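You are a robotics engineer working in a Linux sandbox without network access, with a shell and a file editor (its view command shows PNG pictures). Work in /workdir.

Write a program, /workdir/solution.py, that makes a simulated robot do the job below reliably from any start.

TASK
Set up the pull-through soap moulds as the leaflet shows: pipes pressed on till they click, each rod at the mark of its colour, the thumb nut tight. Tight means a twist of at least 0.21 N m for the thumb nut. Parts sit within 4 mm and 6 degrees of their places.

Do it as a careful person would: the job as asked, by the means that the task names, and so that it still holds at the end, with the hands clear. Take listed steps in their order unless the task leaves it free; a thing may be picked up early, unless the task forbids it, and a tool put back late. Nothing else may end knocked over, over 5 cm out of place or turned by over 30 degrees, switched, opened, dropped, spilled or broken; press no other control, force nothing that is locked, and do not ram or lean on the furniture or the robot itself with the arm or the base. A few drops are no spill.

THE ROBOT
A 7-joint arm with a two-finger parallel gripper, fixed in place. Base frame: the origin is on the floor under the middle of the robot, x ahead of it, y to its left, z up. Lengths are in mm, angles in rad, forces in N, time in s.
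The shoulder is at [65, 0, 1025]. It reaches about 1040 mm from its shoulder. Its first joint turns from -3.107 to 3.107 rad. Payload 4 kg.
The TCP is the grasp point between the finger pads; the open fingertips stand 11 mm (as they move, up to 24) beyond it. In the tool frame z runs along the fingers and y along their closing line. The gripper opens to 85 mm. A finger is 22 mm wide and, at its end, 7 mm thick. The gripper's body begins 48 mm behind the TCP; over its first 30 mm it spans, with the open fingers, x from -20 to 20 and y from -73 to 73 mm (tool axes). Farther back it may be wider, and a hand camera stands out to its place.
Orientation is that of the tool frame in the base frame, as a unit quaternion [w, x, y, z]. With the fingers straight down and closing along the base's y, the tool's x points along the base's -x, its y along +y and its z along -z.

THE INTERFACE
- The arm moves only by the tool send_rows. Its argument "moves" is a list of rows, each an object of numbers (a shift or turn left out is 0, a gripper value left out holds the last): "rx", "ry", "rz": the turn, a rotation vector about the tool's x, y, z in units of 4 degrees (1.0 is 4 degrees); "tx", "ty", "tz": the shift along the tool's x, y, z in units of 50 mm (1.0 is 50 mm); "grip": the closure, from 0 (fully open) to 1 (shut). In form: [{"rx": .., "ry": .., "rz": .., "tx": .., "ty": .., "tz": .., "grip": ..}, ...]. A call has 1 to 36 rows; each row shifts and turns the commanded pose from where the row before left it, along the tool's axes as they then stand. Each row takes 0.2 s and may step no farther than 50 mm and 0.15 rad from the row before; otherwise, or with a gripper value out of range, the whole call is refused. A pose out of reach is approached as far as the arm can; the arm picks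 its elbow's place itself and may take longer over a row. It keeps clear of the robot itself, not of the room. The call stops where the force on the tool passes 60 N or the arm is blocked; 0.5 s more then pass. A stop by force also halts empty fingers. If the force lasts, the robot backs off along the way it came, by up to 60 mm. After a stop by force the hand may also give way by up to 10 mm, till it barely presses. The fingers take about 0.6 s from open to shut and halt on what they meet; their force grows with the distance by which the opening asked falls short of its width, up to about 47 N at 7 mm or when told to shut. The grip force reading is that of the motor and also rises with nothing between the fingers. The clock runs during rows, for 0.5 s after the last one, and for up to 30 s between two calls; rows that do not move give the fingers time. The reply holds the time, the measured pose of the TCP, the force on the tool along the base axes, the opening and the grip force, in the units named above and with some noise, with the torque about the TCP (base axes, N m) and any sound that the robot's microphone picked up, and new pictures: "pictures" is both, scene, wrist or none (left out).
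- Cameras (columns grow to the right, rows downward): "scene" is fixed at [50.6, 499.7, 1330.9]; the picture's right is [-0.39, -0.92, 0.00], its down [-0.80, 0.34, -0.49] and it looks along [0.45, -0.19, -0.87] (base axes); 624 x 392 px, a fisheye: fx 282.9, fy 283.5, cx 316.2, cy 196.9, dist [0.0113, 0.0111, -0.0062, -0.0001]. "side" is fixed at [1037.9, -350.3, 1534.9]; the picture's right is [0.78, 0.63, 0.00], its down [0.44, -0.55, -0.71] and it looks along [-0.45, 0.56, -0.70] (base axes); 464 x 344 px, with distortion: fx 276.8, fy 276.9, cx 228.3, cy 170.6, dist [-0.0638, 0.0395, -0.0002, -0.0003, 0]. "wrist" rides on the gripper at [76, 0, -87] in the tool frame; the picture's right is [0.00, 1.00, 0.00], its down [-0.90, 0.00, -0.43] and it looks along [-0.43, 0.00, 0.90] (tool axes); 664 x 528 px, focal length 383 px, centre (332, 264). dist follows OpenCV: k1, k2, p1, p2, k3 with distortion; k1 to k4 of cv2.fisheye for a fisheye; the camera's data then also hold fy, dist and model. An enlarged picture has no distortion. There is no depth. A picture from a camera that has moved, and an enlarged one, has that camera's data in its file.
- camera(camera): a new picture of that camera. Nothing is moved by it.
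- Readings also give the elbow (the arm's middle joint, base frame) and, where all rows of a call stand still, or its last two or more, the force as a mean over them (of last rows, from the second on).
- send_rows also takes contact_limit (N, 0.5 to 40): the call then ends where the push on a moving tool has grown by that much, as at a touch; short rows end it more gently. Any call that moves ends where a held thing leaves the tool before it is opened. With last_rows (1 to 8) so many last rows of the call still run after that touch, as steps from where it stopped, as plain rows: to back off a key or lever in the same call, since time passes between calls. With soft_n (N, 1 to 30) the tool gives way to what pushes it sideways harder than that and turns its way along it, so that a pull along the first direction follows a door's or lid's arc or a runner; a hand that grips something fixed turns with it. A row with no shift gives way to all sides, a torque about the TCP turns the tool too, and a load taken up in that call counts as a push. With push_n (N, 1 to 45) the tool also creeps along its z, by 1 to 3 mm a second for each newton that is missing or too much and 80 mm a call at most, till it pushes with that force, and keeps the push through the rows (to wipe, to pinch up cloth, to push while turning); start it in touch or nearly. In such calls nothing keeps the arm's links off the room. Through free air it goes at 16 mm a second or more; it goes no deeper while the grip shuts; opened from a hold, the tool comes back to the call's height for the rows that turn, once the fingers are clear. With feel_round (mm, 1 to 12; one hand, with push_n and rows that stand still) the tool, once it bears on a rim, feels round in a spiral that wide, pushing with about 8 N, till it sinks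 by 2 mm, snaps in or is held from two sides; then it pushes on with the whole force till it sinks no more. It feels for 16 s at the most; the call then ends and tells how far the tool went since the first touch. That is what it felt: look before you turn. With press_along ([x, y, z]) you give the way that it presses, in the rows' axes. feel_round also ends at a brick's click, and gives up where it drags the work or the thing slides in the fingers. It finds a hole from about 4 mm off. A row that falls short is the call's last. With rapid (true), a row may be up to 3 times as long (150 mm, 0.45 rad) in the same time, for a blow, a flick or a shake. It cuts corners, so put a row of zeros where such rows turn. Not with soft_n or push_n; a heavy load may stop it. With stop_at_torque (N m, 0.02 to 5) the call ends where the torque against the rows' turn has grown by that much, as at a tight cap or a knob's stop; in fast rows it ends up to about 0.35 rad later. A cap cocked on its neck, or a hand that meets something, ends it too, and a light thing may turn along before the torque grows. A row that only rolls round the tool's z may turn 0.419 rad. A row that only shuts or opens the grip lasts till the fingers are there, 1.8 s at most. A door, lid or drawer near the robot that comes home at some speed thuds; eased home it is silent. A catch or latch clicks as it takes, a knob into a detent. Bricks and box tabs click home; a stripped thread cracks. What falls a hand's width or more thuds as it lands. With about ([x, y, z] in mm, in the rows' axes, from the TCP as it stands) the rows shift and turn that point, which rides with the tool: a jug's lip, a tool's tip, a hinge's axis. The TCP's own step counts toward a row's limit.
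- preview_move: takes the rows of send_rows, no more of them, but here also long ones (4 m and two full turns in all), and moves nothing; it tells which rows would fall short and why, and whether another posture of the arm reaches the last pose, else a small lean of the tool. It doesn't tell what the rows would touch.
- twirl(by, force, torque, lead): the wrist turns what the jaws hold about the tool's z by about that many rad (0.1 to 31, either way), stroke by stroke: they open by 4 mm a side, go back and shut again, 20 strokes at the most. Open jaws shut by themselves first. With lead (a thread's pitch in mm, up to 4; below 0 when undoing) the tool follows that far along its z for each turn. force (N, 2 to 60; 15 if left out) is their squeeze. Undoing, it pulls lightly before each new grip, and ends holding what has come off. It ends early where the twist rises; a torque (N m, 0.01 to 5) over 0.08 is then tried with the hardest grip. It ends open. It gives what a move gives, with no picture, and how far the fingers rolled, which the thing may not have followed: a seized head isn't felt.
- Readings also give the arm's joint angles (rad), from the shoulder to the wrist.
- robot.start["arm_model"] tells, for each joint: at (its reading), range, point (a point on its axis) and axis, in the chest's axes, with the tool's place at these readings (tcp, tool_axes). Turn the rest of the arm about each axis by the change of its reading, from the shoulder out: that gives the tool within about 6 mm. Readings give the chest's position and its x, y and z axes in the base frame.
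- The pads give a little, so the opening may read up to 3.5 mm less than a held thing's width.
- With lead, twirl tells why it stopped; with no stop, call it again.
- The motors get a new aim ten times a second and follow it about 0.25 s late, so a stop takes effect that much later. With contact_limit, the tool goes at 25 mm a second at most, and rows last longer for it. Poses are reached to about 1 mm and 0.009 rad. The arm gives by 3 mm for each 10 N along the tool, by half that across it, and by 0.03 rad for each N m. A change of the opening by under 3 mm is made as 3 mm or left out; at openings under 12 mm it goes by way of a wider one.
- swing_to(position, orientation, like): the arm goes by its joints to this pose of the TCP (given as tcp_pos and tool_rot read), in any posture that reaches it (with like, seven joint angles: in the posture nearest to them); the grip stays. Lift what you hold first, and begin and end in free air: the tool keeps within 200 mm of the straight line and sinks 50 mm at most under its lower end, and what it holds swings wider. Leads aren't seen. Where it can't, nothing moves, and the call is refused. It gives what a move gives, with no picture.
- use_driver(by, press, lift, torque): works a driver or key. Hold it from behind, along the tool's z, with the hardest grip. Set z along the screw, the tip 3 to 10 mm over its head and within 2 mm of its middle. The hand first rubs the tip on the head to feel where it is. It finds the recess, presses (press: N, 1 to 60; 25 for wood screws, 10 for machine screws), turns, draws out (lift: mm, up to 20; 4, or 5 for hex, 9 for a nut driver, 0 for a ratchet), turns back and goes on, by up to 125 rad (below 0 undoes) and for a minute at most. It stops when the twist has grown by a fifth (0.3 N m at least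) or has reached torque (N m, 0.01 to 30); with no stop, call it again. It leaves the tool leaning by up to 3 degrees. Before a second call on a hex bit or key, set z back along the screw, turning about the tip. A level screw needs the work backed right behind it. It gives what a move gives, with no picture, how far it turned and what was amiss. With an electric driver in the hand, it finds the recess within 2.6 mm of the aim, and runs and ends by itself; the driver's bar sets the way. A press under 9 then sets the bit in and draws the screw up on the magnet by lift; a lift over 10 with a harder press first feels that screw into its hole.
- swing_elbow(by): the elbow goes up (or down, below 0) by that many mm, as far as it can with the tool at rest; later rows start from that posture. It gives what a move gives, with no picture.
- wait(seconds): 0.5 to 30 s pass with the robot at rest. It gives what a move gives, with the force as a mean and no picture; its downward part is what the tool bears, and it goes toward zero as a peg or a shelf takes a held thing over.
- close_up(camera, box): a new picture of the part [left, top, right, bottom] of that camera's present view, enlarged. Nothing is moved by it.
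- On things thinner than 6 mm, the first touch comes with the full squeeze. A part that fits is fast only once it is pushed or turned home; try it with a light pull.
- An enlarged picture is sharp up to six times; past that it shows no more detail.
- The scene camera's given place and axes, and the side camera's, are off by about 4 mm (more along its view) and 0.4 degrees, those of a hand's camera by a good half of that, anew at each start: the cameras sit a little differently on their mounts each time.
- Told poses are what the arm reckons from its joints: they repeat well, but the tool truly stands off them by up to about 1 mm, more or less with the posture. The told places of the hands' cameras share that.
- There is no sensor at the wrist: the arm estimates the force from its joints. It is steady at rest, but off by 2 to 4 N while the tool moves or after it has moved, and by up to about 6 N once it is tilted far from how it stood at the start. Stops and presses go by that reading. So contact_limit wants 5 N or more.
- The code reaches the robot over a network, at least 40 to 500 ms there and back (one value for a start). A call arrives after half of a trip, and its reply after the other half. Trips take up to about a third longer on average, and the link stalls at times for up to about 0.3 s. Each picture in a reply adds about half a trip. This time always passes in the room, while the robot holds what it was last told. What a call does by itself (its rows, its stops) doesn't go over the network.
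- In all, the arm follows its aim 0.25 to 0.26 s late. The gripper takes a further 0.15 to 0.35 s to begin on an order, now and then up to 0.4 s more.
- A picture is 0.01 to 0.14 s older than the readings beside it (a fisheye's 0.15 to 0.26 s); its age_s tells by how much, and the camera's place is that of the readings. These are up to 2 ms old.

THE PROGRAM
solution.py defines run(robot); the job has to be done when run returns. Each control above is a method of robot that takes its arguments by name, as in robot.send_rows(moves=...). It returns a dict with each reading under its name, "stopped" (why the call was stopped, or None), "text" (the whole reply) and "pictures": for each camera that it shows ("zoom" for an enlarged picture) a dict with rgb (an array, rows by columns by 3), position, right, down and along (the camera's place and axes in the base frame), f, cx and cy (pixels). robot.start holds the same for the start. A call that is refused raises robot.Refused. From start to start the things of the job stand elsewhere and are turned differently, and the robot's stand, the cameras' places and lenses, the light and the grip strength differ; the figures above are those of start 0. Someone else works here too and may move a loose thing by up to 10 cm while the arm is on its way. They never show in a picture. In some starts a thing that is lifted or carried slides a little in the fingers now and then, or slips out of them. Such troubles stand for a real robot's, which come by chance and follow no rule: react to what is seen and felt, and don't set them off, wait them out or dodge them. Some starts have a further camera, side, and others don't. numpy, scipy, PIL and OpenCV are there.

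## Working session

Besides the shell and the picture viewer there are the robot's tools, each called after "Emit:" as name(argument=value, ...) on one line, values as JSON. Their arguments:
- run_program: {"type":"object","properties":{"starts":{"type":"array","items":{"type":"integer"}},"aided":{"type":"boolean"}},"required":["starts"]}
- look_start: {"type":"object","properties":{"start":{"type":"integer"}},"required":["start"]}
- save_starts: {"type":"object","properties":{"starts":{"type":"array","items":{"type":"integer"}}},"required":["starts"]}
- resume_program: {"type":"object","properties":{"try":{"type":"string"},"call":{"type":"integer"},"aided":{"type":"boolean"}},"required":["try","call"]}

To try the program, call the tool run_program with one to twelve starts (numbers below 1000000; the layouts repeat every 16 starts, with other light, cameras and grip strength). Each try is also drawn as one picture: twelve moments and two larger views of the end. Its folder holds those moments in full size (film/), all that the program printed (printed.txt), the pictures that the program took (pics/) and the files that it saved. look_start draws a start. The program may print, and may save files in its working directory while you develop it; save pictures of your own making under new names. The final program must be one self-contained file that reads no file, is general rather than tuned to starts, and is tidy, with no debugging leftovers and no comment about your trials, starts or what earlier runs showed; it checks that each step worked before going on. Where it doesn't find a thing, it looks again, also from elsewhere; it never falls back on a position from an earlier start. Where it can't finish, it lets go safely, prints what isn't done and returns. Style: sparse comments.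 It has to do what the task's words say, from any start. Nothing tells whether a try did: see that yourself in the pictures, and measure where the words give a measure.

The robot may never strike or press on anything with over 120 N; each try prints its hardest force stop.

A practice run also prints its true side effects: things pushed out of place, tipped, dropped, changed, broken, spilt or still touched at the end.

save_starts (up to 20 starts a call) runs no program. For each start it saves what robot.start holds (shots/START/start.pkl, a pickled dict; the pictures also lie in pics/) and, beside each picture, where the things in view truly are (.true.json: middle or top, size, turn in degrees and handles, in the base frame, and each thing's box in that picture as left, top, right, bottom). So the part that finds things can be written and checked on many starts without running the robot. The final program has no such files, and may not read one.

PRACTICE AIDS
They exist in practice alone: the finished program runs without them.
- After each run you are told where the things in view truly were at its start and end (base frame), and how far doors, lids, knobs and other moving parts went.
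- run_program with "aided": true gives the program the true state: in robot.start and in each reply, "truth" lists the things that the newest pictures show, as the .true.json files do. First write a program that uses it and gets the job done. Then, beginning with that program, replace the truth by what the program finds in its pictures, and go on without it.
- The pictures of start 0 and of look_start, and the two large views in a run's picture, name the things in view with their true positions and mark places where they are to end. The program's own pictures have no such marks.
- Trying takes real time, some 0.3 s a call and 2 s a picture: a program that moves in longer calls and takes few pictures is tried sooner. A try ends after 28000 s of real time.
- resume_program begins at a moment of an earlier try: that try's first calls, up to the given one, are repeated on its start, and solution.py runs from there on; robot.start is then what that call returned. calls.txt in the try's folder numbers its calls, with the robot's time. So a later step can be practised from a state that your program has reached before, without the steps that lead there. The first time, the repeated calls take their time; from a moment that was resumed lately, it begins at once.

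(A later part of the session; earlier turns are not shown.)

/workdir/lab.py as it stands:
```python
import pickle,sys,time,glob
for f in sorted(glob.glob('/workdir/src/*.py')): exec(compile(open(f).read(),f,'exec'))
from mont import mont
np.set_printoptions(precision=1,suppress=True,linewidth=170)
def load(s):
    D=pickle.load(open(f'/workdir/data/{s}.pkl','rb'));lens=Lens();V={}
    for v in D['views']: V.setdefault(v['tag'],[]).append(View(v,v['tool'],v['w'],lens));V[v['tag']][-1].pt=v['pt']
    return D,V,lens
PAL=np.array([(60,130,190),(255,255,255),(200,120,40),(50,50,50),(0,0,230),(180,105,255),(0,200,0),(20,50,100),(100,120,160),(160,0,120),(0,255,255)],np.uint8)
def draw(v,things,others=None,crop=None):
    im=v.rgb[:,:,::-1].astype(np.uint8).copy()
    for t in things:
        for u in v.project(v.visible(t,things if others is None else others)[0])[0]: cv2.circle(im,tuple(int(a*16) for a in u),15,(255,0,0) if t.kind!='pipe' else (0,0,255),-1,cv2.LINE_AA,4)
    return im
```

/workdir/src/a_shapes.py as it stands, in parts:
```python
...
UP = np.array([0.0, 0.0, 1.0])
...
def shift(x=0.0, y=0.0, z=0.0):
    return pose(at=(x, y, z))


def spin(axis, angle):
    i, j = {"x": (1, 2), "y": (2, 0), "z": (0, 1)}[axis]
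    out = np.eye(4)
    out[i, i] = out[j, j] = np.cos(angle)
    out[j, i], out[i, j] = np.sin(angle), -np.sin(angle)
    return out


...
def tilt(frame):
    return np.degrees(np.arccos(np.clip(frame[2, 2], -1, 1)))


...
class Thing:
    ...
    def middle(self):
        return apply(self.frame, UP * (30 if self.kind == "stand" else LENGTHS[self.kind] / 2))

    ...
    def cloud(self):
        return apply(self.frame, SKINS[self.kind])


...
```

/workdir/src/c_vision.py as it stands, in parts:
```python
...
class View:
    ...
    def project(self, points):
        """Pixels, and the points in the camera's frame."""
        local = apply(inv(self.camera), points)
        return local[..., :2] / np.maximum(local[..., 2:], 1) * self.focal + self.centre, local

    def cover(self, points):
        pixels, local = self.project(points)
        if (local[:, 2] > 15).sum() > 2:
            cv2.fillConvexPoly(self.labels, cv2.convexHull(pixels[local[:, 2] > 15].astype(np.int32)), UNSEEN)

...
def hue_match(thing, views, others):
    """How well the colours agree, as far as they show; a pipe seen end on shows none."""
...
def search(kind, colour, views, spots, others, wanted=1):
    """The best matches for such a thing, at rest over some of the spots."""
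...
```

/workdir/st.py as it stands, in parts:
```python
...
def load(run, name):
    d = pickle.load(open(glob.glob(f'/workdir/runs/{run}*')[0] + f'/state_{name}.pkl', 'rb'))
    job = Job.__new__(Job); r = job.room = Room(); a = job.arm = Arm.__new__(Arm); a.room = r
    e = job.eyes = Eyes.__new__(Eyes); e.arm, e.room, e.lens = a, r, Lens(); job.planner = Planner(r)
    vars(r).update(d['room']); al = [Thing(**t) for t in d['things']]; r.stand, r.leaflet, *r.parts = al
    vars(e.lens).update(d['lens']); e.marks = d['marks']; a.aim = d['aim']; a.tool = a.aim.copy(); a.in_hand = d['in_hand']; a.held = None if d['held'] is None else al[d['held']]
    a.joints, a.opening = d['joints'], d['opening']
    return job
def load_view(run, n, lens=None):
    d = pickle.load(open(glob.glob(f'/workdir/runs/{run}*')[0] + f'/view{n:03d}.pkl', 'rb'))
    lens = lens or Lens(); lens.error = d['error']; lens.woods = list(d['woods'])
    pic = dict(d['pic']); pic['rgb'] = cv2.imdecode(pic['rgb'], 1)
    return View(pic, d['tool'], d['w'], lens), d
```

View /workdir/runs/020_start19/film.png

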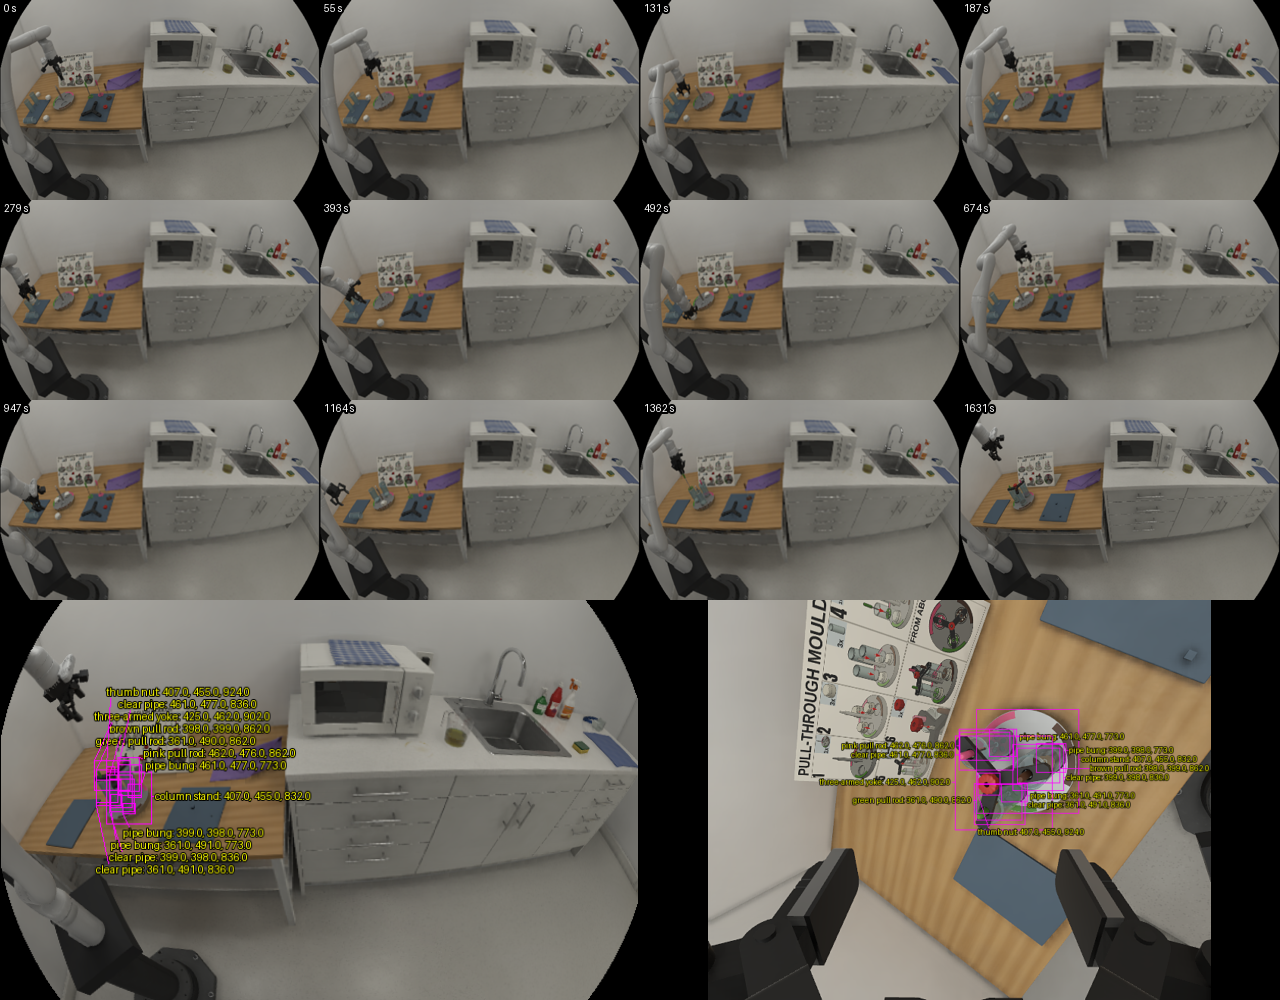

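```bash
cd /workdir; for s in 19 17 18; do echo == $s; sed -n '/PICK <nut/,$p' runs/020_start$s/log.txt | grep -v "place" | cut -c1-260; done
```

```text
== 19
1469.9 PICK <nut [636.2  91.5 758.7] t0.7 s0.00 err[ 0.2 -0.5  0.7] T0> pitch 0.00 w 33.00 lean 0.68 ytilt -0.01
1478.4 recognise [] -> <nut [637.3  92.  760.2] t0.0 s0.71 err[1.3 0.  2.2] T0> v203
1489.8 in_fingers v204 <nut [637.8  91.7 789.9] t1.8 s0.67 err[ 1.8 -0.3  1.9] T0> d [0.1 0.4 1.2] rot [ 0.1  1.8 -0. ] w 32.50
1489.8 == ('nut', 0) call 649 real 1501 cpu 217
1497.1 recognise [] -> <stand [407.1 454.7 771.6] t0.0 s0.82 err[ 0.1 -0.3  1.1] T0> v206
1497.1 in_fingers v207 <nut [407.6 455.  958.8] t1.1 s0.66 err[1.6 1.  1.8] T2> d [ 0.4  0.1 -0.1] rot [ 0.2  1.1 -0. ] w 32.50
1502.3 in_fingers v208 <nut [406.7 454.5 945.1] t0.3 s0.67 err[1.7 0.5 1.1] T3> d [-0.3 -0.   0. ] rot [ 0.1 -0.3 -0. ] w 32.50
1507.8    reply stopped in row 10: touch {} tcp [407.6 456.1 956. ] F [-0.8  1.1  0.6] w 32.50 
1507.8 lower [[407.1 454.7 909.6] 5 1.00] -> 13.74 v208
1559.2    reply  {'fingers rolled': 12.008, 'strokes': 5} tcp [406.7 455.4 953.9] F [-1.2  0.8 -0.1] w 48.00 
1559.2 twirl [12 0.40] -> False v208
1579.2    reply the grip shut on nothing {'fingers rolled': 0.524, 'strokes': 1} tcp [407.2 456.  958.2] F [-0.8  2.   0.6] w 0.00 
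1579.2 twirl [12 0.40] -> False v208
1581.7    reply the jaws are shut, and hold nothing {'fingers rolled': 0.0, 'strokes': 0} tcp [407.2 456.  958.2] F [-0.9  2.1  0.5] w 0.00 
1581.7 twirl [12 0.40] -> False v208
1584.1    reply the jaws are shut, and hold nothing {'fingers rolled': 0.0, 'strokes': 0} tcp [407.2 456.  958.2] F [-0.9  2.   0.5] w 0.00 
1584.1 twirl [12 0.40] -> False v208
1586.6    reply the jaws are shut, and hold nothing {'fingers rolled': 0.0, 'strokes': 0} tcp [407.2 456.  958.2] F [-0.9  2.   0.6] w 0.00 
1586.6 twirl [12 0.40] -> False v208
1589.0    reply the jaws are shut, and hold nothing {'fingers rolled': 0.0, 'strokes': 0} tcp [407.2 456.  958.2] F [-0.9  2.   0.5] w 0.00 
1589.0 twirl [12 0.40] -> False v208
1591.4    reply the jaws are shut, and hold nothing {'fingers rolled': 0.0, 'strokes': 0} tcp [407.2 456.  958.2] F [-1.   1.9  0.5] w 0.00 
1591.4 twirl [12 0.40] -> False v208
1593.8    reply the jaws are shut, and hold nothing {'fingers rolled': 0.0, 'strokes': 0} tcp [407.2 456.  958.2] F [-1.   2.   0.5] w 0.00 
1593.8 twirl [12 0.40] -> False v208
1596.1    reply the jaws are shut, and hold nothing {'fingers rolled': 0.0, 'strokes': 0} tcp [407.2 456.  958.2] F [-0.8  2.   0.5] w 0.00 
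1596.1 twirl [12 0.40] -> False v208
1598.5    reply the jaws are shut, and hold nothing {'fingers rolled': 0.0, 'strokes': 0} tcp [407.2 456.  958.2] F [-0.9  2.   0.5] w 0.00 
1598.5 twirl [12 0.40] -> False v208
1600.9    reply the jaws are shut, and hold nothing {'fingers rolled': 0.0, 'strokes': 0} tcp [407.2 456.  958.2] F [-0.8  2.   0.5] w 0.00 
1600.9 twirl [12 0.40] -> False v208
1603.3    reply the jaws are shut, and hold nothing {'fingers rolled': 0.0, 'strokes': 0} tcp [407.2 456.  958.2] F [-0.9  2.   0.5] w 0.00 
1603.3 twirl [12 0.40] -> False v208
1607.3 recognise [] -> <nut [407.5 455.1 924.8] t0.0 s0.69 err[0.5 0.1 0.8] T0> v209
1625.3 recognise [] -> <nut [406.6 454.4 922.9] t0.0 s0.81 err[-0.4 -0.6 -1.1] T0> v212
1625.3 PRINT Stopped: the nut is down, but its twist could not be brought up. Not done: nut
== 17
 796.7 PICK <nut [ 333.8 -361.4  753.2] t31.5 s0.00 err[0.8 0.6 0.2] T32> pitch 15.00 w 33.00 lean 16.52 ytilt -0.00
 806.1 recognise [] -> <nut [ 332.8 -364.3  755.6] t30.5 s0.78 err[-0.2 -2.3  2.6] T32> v132
 815.9 in_fingers v133 <nut [ 332.3 -364.4  785. ] t29.9 s0.63 err[-0.7 -2.4  1. ] T32> d [-0.2  0.1  1.1] rot [0.7 0.8 0.2] w 32.60
 815.9 == ('nut', 0) call 428 real 1009 cpu 136
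 823.9 in_fingers v135 <nut [ 432.  -423.4  780.6] t0.1 s0.65 err[ 0.  -1.4  2.6] T2> d [-0.3  0.5 -0.1] rot [ 0.2 -0.   0.1] w 32.60
 826.3 in_fingers v136 <nut [ 432.3 -423.7  766.1] t0.2 s0.64 err[ 0.3 -1.7  3.1] T2> d [ 0.6 -0.7 -0.9] rot [0.2 0.  0. ] w 32.60
 831.0    reply stopped in row 9: touch {} tcp [ 430.  -420.5  774.4] F [0.8 0.8 4. ] w 32.60 
 831.0 lower [[ 432.  -424.   741.1] -4 1.00] -> 2.22 v136
 834.4 recognise [] -> <nut [ 432.3 -423.   752.4] t0.0 s0.74 err[ 0.3 -1.   2.4] T0> v137
 834.4 set_down [] -> None v137
 834.4 == ('nut', 0) call 440 real 1030 cpu 137
 834.4 PICK <nut [ 432.3 -423.   752.4] t0.0 s0.64 err[ 0.3 -1.   2.4] T0> pitch 0.00 w 33.00 lean 0.00 ytilt -0.00
 842.2 recognise [] -> <nut [ 432.6 -423.5  751.7] t0.0 s0.75 err[ 0.6 -1.5  1.7] T0> v139
 852.0 in_fingers v140 <nut [ 432.4 -423.3  781.7] t2.2 s0.66 err[ 0.4 -1.3  1.7] T0> d [0.1 0.2 0. ] rot [0.1 2.2 0. ] w 32.60
 852.0 == ('nut', 0) call 452 real 1044 cpu 138
 858.3 recognise [] -> <stand [490.6  79.  771.1] t0.0 s0.84 err[ 0.5 -0.   0.6] T0> v142
 858.3 in_fingers v143 <nut [490.3  78.8 959.1] t0.4 s0.70 err[ 1.3 -0.2  1.1] T2> d [0.2 0.  0. ] rot [-0. -0.  0.] w 32.60
 861.8 in_fingers v144 <nut [490.3  79.5 944.3] t0.5 s0.68 err[1.3 0.5 1.3] T2> d [-0.  -0.5 -0.2] rot [-0.1  0.2  0. ] w 32.60
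 866.8    reply stopped in row 11: touch {} tcp [491.8  79.1 948.6] F [ 3.7 -0.1  5.1] w 32.60 
 866.8 lower [[490.5  79.  909.1] 5 1.00] -> 8.09 v144
 919.4    reply  {'fingers rolled': 12.008, 'strokes': 5} tcp [491.4  78.7 948.2] F [1.7 0.4 1.6] w 47.70 
 919.4 twirl [12 0.40] -> False v144
 982.4    reply  {'fingers rolled': 12.008, 'strokes': 5} tcp [490.6  79.  947.1] F [-0.5  0.4  1.3] w 47.70 
 982.4 twirl [12 0.40] -> False v144
1047.0    reply  {'fingers rolled': 12.008, 'strokes': 6} tcp [491.6  78.8 946.7] F [0.7 0.5 0.7] w 47.70 
1047.0 twirl [12 0.40] -> False v144
1064.3    reply the twist at the wrist rose to the torque asked for {'fingers rolled': 1.641, 'strokes': 3} tcp [492.1  78.7 946.4] F [-1.3  0.3  3. ] w 47.70 
1064.3 twirl [12 0.40] -> True v144
1076.4    reply the twist at the wrist rose to the torque asked for {'fingers rolled': 0.0, 'strokes': 2} tcp [491.9  78.9 946.4] F [ 0.5 -1.2  0.5] w 47.70 
1076.4 twirl [2 0.40] -> True v144
1079.4 recognise [] -> <nut [489.   78.  921.1] t0.0 s0.73 err[-1.  -1.   3.1] T0> v145
1079.4 check_seat [<nut [490.5  79.  919.1] t0.0 s0.68 err[ 0.5 -0.   1.1] T0> [nut 0]] -> None v145
1079.4 PRINT Done: pipes clicked on, rods at their marks, yoke on, thumb nut tight.
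== 18
 927.0 PICK <nut [ 489.7 -415.3  751.3] t1.4 s0.00 err[-0.3 -0.3  1.3] T0> pitch 0.00 w 33.00 lean 1.40 ytilt 0.02
 933.9 recognise [] -> <nut [ 490.6 -415.9  751.8] t0.0 s0.72 err[ 0.6 -0.9  1.8] T0> v165
 942.8 in_fingers v166 <nut [ 490.8 -415.8  781.5] t2.1 s0.63 err[ 0.8 -0.8  1.5] T0> d [ 0.7 -0.4  0.3] rot [0.  1.9 0. ] w 32.40
 942.8 == ('nut', 0) call 512 real 1102 cpu 142
 948.3 recognise [] -> <stand [546.7  70.2 771.9] t0.0 s0.81 err[0.7 0.2 1.4] T0> v168
 948.3 in_fingers v169 <nut [547.   69.9 960.4] t0.4 s0.64 err[2.  0.9 2.4] T2> d [ 0.6  0.7 -0.1] rot [ 0.2  0.3 -0. ] w 32.40
 951.2 in_fingers v170 <nut [546.9  70.2 945.1] t0.2 s0.64 err[1.9 0.2 2.1] T2> d [-0.2 -0.5 -0.3] rot [-0.1 -0.1  0. ] w 32.40
 955.8    reply stopped in row 12: touch {} tcp [547.4  70.2 949.3] F [2.3 1.3 2.6] w 32.40 
 955.8 lower [[546.7  70.2 909.9] 5 1.00] -> 7.88 v170
1007.1    reply  {'fingers rolled': 12.008, 'strokes': 5} tcp [547.   69.9 947.7] F [0.1 0.1 0.2] w 47.60 
1007.1 twirl [12 0.40] -> False v170
1069.4    reply  {'fingers rolled': 12.008, 'strokes': 5} tcp [545.8  70.  946. ] F [-0.1  1.1 -0.1] w 47.60 
1069.4 twirl [12 0.40] -> False v170
1132.1    reply  {'fingers rolled': 12.008, 'strokes': 6} tcp [546.9  69.7 944.7] F [ 0.2 -0.3  0.1] w 47.60 
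1132.1 twirl [12 0.40] -> False v170
1148.8    reply the twist at the wrist rose to the torque asked for {'fingers rolled': 1.518, 'strokes': 3} tcp [546.9  69.7 944.6] F [ 0.9  1.7 -0.7] w 47.60 
1148.8 twirl [12 0.40] -> True v170
1160.9    reply the twist at the wrist rose to the torque asked for {'fingers rolled': 0.017, 'strokes': 2} tcp [547.   70.  944.8] F [-0.9  1.  -0.2] w 47.60 
1160.9 twirl [2 0.40] -> True v170
1163.6 recognise [] -> <nut [545.   69.  921.8] t0.0 s0.67 err[-1.  -1.   3.8] T0> v171
1163.6 check_seat [<nut [546.7  70.2 919.9] t0.0 s0.64 err[0.7 0.2 1.9] T0> [nut 0]] -> None v171
1163.6 PRINT Done: pipes clicked on, rods at their marks, yoke on, thumb nut tight.
```

```bash
cd /workdir; grep -v "^ *[0-9.]* *\(place\|==\|push\)" runs/020_start18/log.txt | grep -v "touch" | awk '$1>66' | grep -B7 -A3 "missed the" | cut -c1-190;  grep "pink rod" runs/020_start18/log.txt | grep -v "^ *[0-9.]* *\(place\|seek\)" | cut -c1-170 | head -70
```

```text
  99.1 recognise [] -> <bung [543.  228.4 757.7] t0.0 s0.76 err[1.  0.4 2.7] T0> v14
 109.3 PRINT the fingers missed the bung
 109.3 PICK <bung [543.  228.4 757.7] t0.0 s0.00 err[100.   -4.6   2.7] T0> pitch 0.00 w 56.00 lean 0.00 ytilt 0.00
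 113.0 PRINT the bung is not where it was
 124.4 recognise [] -> None v18
  61.5 search rod pink v0-6 [<pink rod [ 700.6 -212.1  756.7] t96.8 s0.64 err[ 0.6 -0.1  1.7] T97>]
 505.1 PICK <pink rod [ 700.6 -212.1  756.7] t96.8 s0.00 err[ 0.6 -0.1  1.7] T97> pitch 75.00 w 5.00 lean 45.23 ytilt -0.64
 518.4 recognise [] -> <pink rod [ 700.4 -210.5  756.5] t97.6 s0.75 err[0.4 1.5 1.5] T97> v85
 518.4 PRINT the pink rod lies otherwise than it seemed
 518.4 PICK <pink rod [ 700.4 -210.5  756.5] t97.6 s0.00 err[0.4 1.5 1.5] T97> pitch 97.00 w 5.00 lean 0.60 ytilt -0.00
 533.6 recognise [] -> <pink rod [ 701.  -212.1  755.4] t97.7 s0.61 err[ 1.  -0.1  0.4] T97> v87
 542.9 in_fingers v88 <pink rod [ 700.8 -212.9  785.8] t95.2 s0.69 err[0.8 0.1 0.8] T97> d [-0.2  0.5  0.6] rot [ 0.1  2.4 -0.6] w 4.80
 557.8 in_fingers v90 <pink rod [ 360.4 -472.2  787.1] t96.9 s0.65 err[0.4 0.8 0.1] T99> d [0.  0.2 0.2] rot [ 0.   0.3 -0. ] w 4.80
 559.7 in_fingers v91 <pink rod [ 359.6 -472.   771.5] t96.6 s0.67 err[ 0.6  1.  -0.5] T99> d [-0.3  0.4  0. ] rot [-0.   0.2  0.1] w 4.80
 568.0 recognise [] -> <pink rod [ 359.9 -472.5  756.1] t97.5 s0.63 err[-0.1  0.5  1.1] T97> v92
 568.0 PICK <pink rod [ 359.9 -472.5  756.1] t97.5 s0.67 err[-0.1  0.5  1.1] T97> pitch 52.00 w 5.00 lean 45.51 ytilt 0.00
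 589.8 recognise [] -> <pink rod [ 359.7 -472.4  755.4] t97.7 s0.58 err[-0.3  0.6  0.4] T97> v94
 599.3 in_fingers v95 <pink rod [ 359.7 -473.6  784.6] t97.3 s0.74 err[-0.3  0.4 -0.4] T97> d [-0.   0.1  1.5] rot [ 0.2 -0.2 -0.3] w 4.80
 612.2 in_fingers v97 <pink rod [ 359.7 -472.2  845.9] t0.6 s0.72 err[ 0.7 -0.2 -0.1] T0> d [0.3 0.1 0.6] rot [-0.4 -0.   0.5] w 4.80
 614.4 in_fingers v98 <pink rod [ 359.5 -471.6  831.2] t0.1 s0.69 err[0.5 0.4 0.2] T0> d [-0.1 -0.1 -0.4] rot [ 0.1 -0.1 -0.2] w 4.80
 622.5 recognise [] -> <pink rod [ 358.6 -472.7  815.1] t0.0 s0.85 err[-1.4  0.3  0.1] T0> v99
 622.5 PICK <pink rod [ 358.6 -472.7  815.1] t0.0 s0.69 err[-1.4  0.3  0.1] T0> pitch 0.00 w 12.00 lean 0.00 ytilt 0.00
 632.6 recognise [] -> <pink rod [ 360.1 -472.4  814.5] t0.0 s0.85 err[ 0.1  0.6 -0.5] T0> v101
 641.5 in_fingers v102 <pink rod [ 359.4 -471.9  844.7] t0.4 s0.77 err[-0.6  0.1 -0.3] T0> d [-0.7  0.1 -0.2] rot [0.  0.4 0. ] w 12.00
 648.8 in_fingers v105 <pink rod [605.1  70.6 997.5] t0.1 s0.80 err[ 0.1 -0.4  0.5] T0> d [ 0.4 -0.1  0.4] rot [ 0.   0.1 -0. ] w 12.00
 651.0 in_fingers v106 <pink rod [604.4  69.9 982.7] t0.2 s0.81 err[-0.6 -0.1 -0.3] T0> d [ 0.2  0.  -0.6] rot [-0.  0.  0.] w 12.00
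 664.5 recognise [] -> <pink rod [604.   70.5 864.1] t0.0 s0.67 err[1.  0.5 2.1] T0> v107
 664.5 check_seat [<pink rod [604.4  69.9 864.3] t0.0 s0.81 err[ 1.4 -0.1  2.3] T0> [rod 0]] -> None v107
 668.1 PRINT the pink rod is not where it was
 681.7 recognise [] -> <pink rod [603.1  70.4 863.3] t0.0 s0.63 err[0.1 0.4 1.3] T0> v111
 686.9 PRINT the pink rod is not where it was
 700.5 recognise [] -> <pink rod [603.1  70.4 863.2] t0.0 s0.64 err[0.1 0.4 1.2] T0> v115
 705.5 PRINT the pink rod is not where it was
 719.0 recognise [] -> <pink rod [603.4  70.3 862.9] t0.0 s0.61 err[0.4 0.3 0.9] T0> v119
 724.4 PRINT the pink rod is not where it was
 737.9 recognise [] -> <pink rod [603.2  70.4 863.2] t0.0 s0.64 err[0.2 0.4 1.2] T0> v123
 742.9 PRINT the pink rod is not where it was
 755.9 recognise [] -> <pink rod [603.2  70.3 863.1] t0.0 s0.63 err[0.2 0.3 1.1] T0> v127
 760.9 PRINT the pink rod is not where it was
 774.0 recognise [] -> <pink rod [603.4  70.2 863.3] t0.0 s0.64 err[0.4 0.2 1.3] T0> v131
 779.2 PRINT the pink rod is not where it was
 793.3 recognise [] -> <pink rod [603.3  70.4 863.1] t0.0 s0.63 err[0.3 0.4 1.1] T0> v135
 798.5 PRINT the pink rod is not where it was
 812.6 recognise [] -> <pink rod [603.4  70.2 863.1] t0.0 s0.65 err[0.4 0.2 1.1] T0> v139
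```

```bash
cd /workdir; cat sv.py; cat > u4.py <<'EOF'
from st import *
def crop(run, n, p, r=45, size=300):
    v, d = load_view(run, n); px, loc = v.project(np.array([p], float)); s = r * v.focal / loc[0, 2]
    im = cv2.imdecode(d['pic']['rgb'], 1)
    M = np.array([[size / (2 * s), 0, size / 2 - px[0, 0] * size / (2 * s)], [0, size / (2 * s), size / 2 - px[0, 1] * size / (2 * s)]])
    return cv2.warpAffine(im, M, (size, size), flags=cv2.INTER_CUBIC)[..., ::-1]
if __name__ == '__main__':
    a = [crop('020_start19', n, (461, 476, 775)) for n in (36, 37, 38, 57)]
    b = [crop('020_start19', n, (549, 480, 755)) for n in (73, 74, 75)] + [crop('020_start19', 46, (286, 303, 780))]
    cv2.imwrite('v/a.png', np.vstack([np.hstack(a), np.hstack(b)]))
EOF
python3 u4.py
```

```text
from lab import *
def getview(run,n):
    d=pickle.load(open(glob.glob(f'/workdir/runs/{run}*')[0]+f'/view{n:03d}.pkl','rb'));lens=Lens();lens.error=d['error'];lens.woods=list(d['woods'])
    pic=dict(d['pic']);pic['rgb']=cv2.imdecode(pic['rgb'],1);v=View(pic,d['tool'],d['w'],lens);T=[Thing(*t) for t in d['things']]
    held=None
    if d['held'] is not None: held=T[d['held']];held.frame=d['tool']@d['in_hand']
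    return v,T,held,pic
if __name__=='__main__':
    ims=[]
    for n in map(int,sys.argv[4:]):
        v,T,h,pic=getview(sys.argv[1],n);v.rgb=pic['rgb'];im=draw(v,[t for t in T if t.kind!='leaflet' and norm(t.middle-v.tool[:3,3])<450],T) if sys.argv[3][-1]!='r' else pic['rgb'][:,:,::-1].copy()
        cv2.putText(im,str(n),(5,25),0,.8,(0,255,255),2);ims.append(im)
    mont(ims,int(sys.argv[2]),'v/a.png',False,float(sys.argv[3].strip('r')))
```

View /workdir/v/a.png

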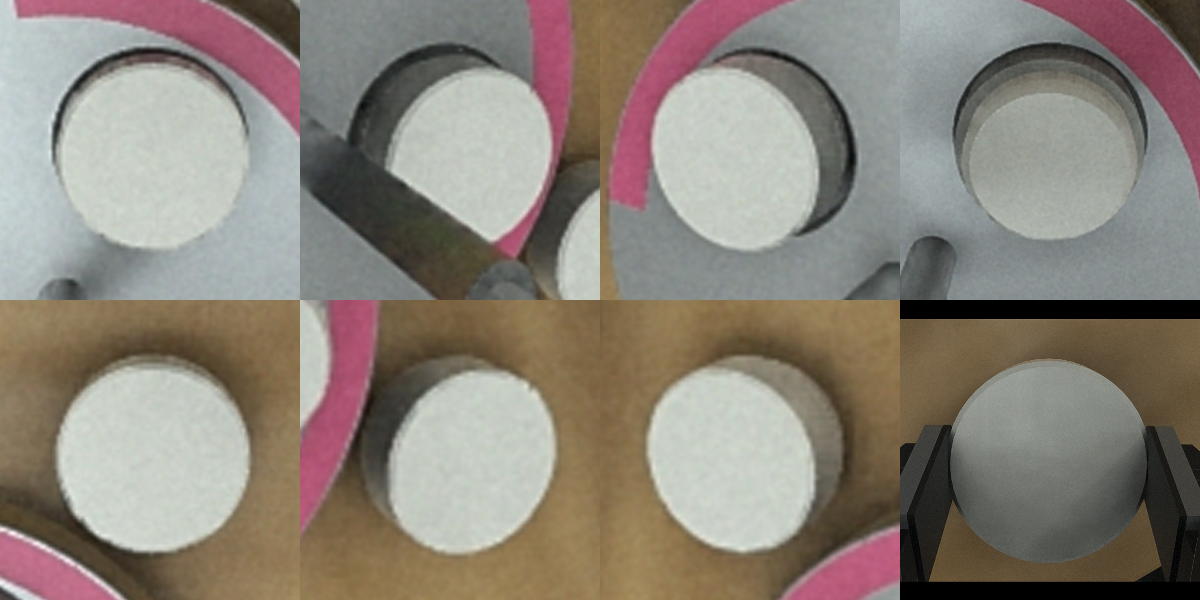

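```bash
cd /workdir; grep "==" runs/020_start19/log.txt | sed -n 5,14p; grep "==" runs/020_start20/log.txt | head -1; cat > u5.py <<'EOF'
from st import *
def views_of(job, run, ns):
    vs = [load_view(run, n, job.eyes.lens)[0] for n in ns]
    for v in vs: v.cover(job.room.leaflet.cloud())
    return vs
if __name__ == '__main__':
    import glob
    j = load('020_start19', 98); r = j.room
    others = [t for t in r.things if not (t.kind == 'bung' and norm(t.middle[:2] - (201, 394)) < 30)]
    for ns in ((33, 34, 35), (36, 37, 38)):
        vs = views_of(j, '020_start19', ns)
        for name, f in (('flip', shift(461, 476, 789.5) @ spin('x', np.pi)), ('up', shift(461, 476, 766.5)), ('seat', shift(461, 476, 759.5))):
            t = Thing('bung', f); c = fit(t, vs, others); print(name, t.middle, tilt(t.frame), t.score, c, hue_match(t, vs, others))
    j = load('020_start20', 102); r = j.room
    vs = views_of(j, '020_start20', range(7))
    for up in (0, 20):
        print([(t.middle, tilt(t.frame), t.score) for t in search('rod', 'green', vs, r.spots + UP * up, r.things)])
EOF
python3 u5.py
```

```text
 189.4 == ('bung', 0) call 67 real 348 cpu 66
 204.0 == ('bung', 0) call 73 real 371 cpu 73
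 216.7 == ('bung', 0) call 76 real 379 cpu 74
 250.4 == ('bung', 0) call 83 real 414 cpu 87
 275.0 == ('bung', 0) call 94 real 430 cpu 89
 285.5 == ('bung', 0) call 98 real 439 cpu 90
 326.6 == ('bung', 0) call 111 real 472 cpu 98
 348.2 == ('bung', 0) call 122 real 489 cpu 100
 372.9 == ('bung', 0) call 132 real 515 cpu 104
 381.2 == ('bung', 0) call 137 real 528 cpu 106
 405.3 == ('bung', 0) call 102 real 642 cpu 222
flip [461.68 476.21 771.29] 179.3850222843366 0.771299677334103 206 0.9130434782608695
up [461.47 476.13 781.31] 1.4330453906860157 0.5491039551015044 321 1.0
seat [462.03 476.17 779.94] 4.551201744510667 0.5239358400887963 318 1.0
flip [461.43 476.11 772.02] 179.51423564619418 0.7887338667366677 208 0.9166666666666666
up [461.29 475.94 781.83] 1.7171994986619132 0.5531909332611818 321 1.0
seat [461.27 476.   782.83] 0.4924493368428466 0.5417634898305234 319 1.0
[(array([ 480.72, -128.23,  768.01]), np.float64(86.03592705736402), np.float64(0.6290159306267953))]
[(array([ 480.73, -128.62,  773.6 ]), np.float64(93.96551383234772), np.float64(0.4759933367573825))]
```

```bash
cd /workdir; python3 sv.py 020_start17 3 0.6 15 17 21; cp v/a.png v/b.png; python3 sv.py 020_start18 3 0.6 88 95 98; python3 -c "
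import cv2,numpy as np
cv2.imwrite('v/a.png',np.vstack([cv2.imread('v/b.png'),cv2.imread('v/a.png')]))"
```

```text
(no output)
```

View /workdir/v/a.png

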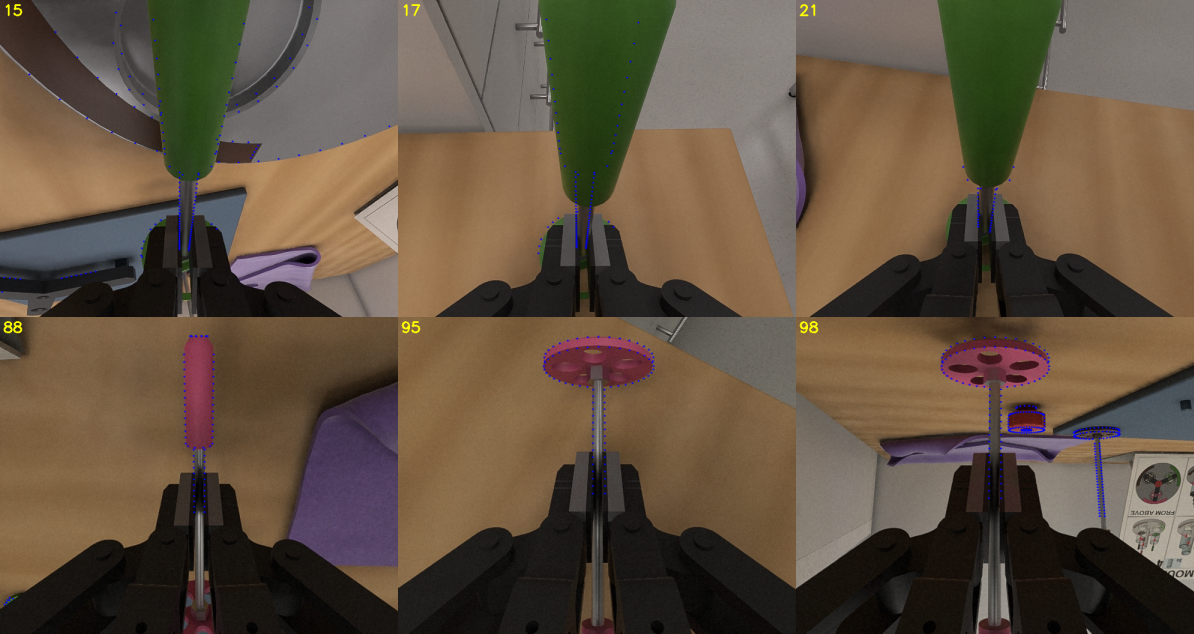

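```bash
cd /workdir; python3 - <<'EOF'
import re
R=open('runs/020_start22/replies.txt').read().split('\n\n')
k=[i for i,r in enumerate(R) if 'snap' in r][0]
for r in R[k-3:k+4]: print(' | '.join(l for l in r.split('\n') if not l.startswith(('chest','elbow','joint','truth','tool_rot')))[:420]); print()
EOF
grep -h "push \[" runs/020*/log.txt | grep -v "\[9" | cut -c1-100 | tail -32
```

```text
t: 408.6 | tcp_pos: [379.9, 526.9, 893.8] | wrist_force: [-0.2, 1.1, -0.7] | wrist_torque: [-0.14, -0.03, 0.16] | grip_width: 56.0 | grasp_force: 42.6

t: 409.9 | tcp_pos: [379.9, 527.3, 893.1] | wrist_force: [0.7, 1.5, -0.6] | wrist_torque: [-0.25, 0.02, 0.1] | grip_width: 56.0 | grasp_force: 42.5 | stopped in row 2: the force on the tool changed by as much as was asked; the commanded pose now lies on the row's line, as far along as the tool got

t: 412.7 | tcp_pos: [381.2, 531.0, 892.3] | wrist_force: [-1.7, -2.0, 18.9] | mean force: [-1.6, -2.14, 15.97] | wrist_torque: [-0.34, 0.09, 0.07] | grip_width: 56.0 | grasp_force: 42.7

t: 415.6 | tcp_pos: [381.5, 532.2, 892.1] | wrist_force: [-2.7, -5.2, 27.5] | mean force: [-3.02, -5.12, 25.96] | wrist_torque: [-0.24, 0.26, 0.02] | grip_width: 56.0 | grasp_force: 41.8 | heard: snap

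t: 417.7 | tcp_pos: [381.2, 531.8, 892.3] | wrist_force: [-0.4, 0.8, -0.7] | mean force: [-0.39, 0.67, -0.59] | wrist_torque: [-0.19, 0.08, 0.05] | grip_width: 68.8 | grasp_force: 0.2

t: 419.7 | tcp_pos: [375.9, 519.9, 949.2] | wrist_force: [-0.4, 0.4, -3.1] | wrist_torque: [-0.11, 0.12, -0.02] | grip_width: 68.8 | grasp_force: 0.0

t: 422.4 | tcp_pos: [396.6, 555.4, 1077.6] | wrist_force: [-0.8, 0.1, -2.1] | wrist_torque: [-0.01, 0.08, 0.05] | grip_width: 68.8 | grasp_force: 0.0

 463.5 push [36] -> tcp [457.1  33.1 887.8] F [-4.1 -1.2 35.3] v72
 624.6 push [20] -> tcp [548.6  70.8 890.6] F [ 0.1 -0.2 19.4] v97
 627.5 push [28] -> tcp [549.9  71.1 890.2] F [-0.7  0.  27.2] v97
 630.5 push [36] -> tcp [549.6  71.2 889.2] F [-3.5 -0.2 35.5] v97
 292.2 push [20] -> tcp [605.   70.1 892.4] F [-4.1  1.3 19.2] v49
 295.0 push [28] -> tcp [606.7  70.4 892. ] F [-3.7  0.4 27.5] v49
 297.8 push [36] -> tcp [607.5  70.3 890.3] F [-5.1  0.6 35.3] v49
 300.6 push [42] -> tcp [608.9  70.8 873.2] F [-3.1  1.2 36.3] v49
 308.6 push [45] -> tcp [606.9  70.7 867. ] F [-9.1  0.3 45. ] v49
 412.8 push [20] -> tcp [517.4 120.2 890.6] F [-1.8 -0.2 19.6] v67
 415.6 push [28] -> tcp [517.9 120.3 889.6] F [-3.8  0.2 28.3] v67
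 495.5 push [20] -> tcp [517.5  19.3 890.9] F [-4.   2.8 19.6] v82
 498.3 push [28] -> tcp [518.4  19.1 890.9] F [-5.3  3.1 27.9] v82
 501.1 push [36] -> tcp [518.9  19.4 889.9] F [-6.3  1.9 34.9] v82
1039.7 push [20] -> tcp [462.3 479.3 892.2] F [-5.1 -0.5 19.4] v139
1042.8 push [28] -> tcp [462.5 479.4 892. ] F [-6.9 -4.2 27.3] v139
1089.8 push [20] -> tcp [361.6 491.7 892.1] F [-3.6 -0.6 19.2] v147
1092.9 push [28] -> tcp [362.1 493.1 891.6] F [-4.8 -1.5 27.3] v147
1096.0 push [36] -> tcp [362.4 495.3 889.8] F [-5.2 -1.2 35.1] v147
1099.1 push [42] -> tcp [362.2 494.7 873.4] F [-6.6 -2.9 36.4] v147
1274.3 push [20] -> tcp [399.4 398.8 890.9] F [-3.5 -1.6 19.4] v168
1277.4 push [28] -> tcp [400.1 399.7 890.1] F [-4.6 -2.5 27.3] v168
 412.7 push [20] -> tcp [381.2 531.  892.3] F [-1.7 -2.  18.9] v65
 415.6 push [28] -> tcp [381.5 532.2 892.1] F [-2.7 -5.2 27.5] v65
 238.5 push [20] -> tcp [577.1  50.1 891.3] F [-2.5 -0.1 19.2] v43
 241.2 push [28] -> tcp [577.6  50.1 891.2] F [-3.6  0.1 27. ] v43
 244.0 push [36] -> tcp [579.1  50.7 890.8] F [-3.5  0.2 35. ] v43
 246.8 push [42] -> tcp [578.8  50.6 890. ] F [-5.9  0.  40.6] v43
 328.1 push [20] -> tcp [491.7  -1.4 890.3] F [-3.6  0.5 20.3] v58
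 330.9 push [28] -> tcp [492.5  -1.1 889.4] F [-4.4 -0.4 24.2] v58
 415.1 push [20] -> tcp [578.8 -49.9 890.7] F [-1.6  1.  19.3] v73
 417.8 push [28] -> tcp [579.6 -49.6 889.4] F [-2.9 -0.3 27.1] v73
```

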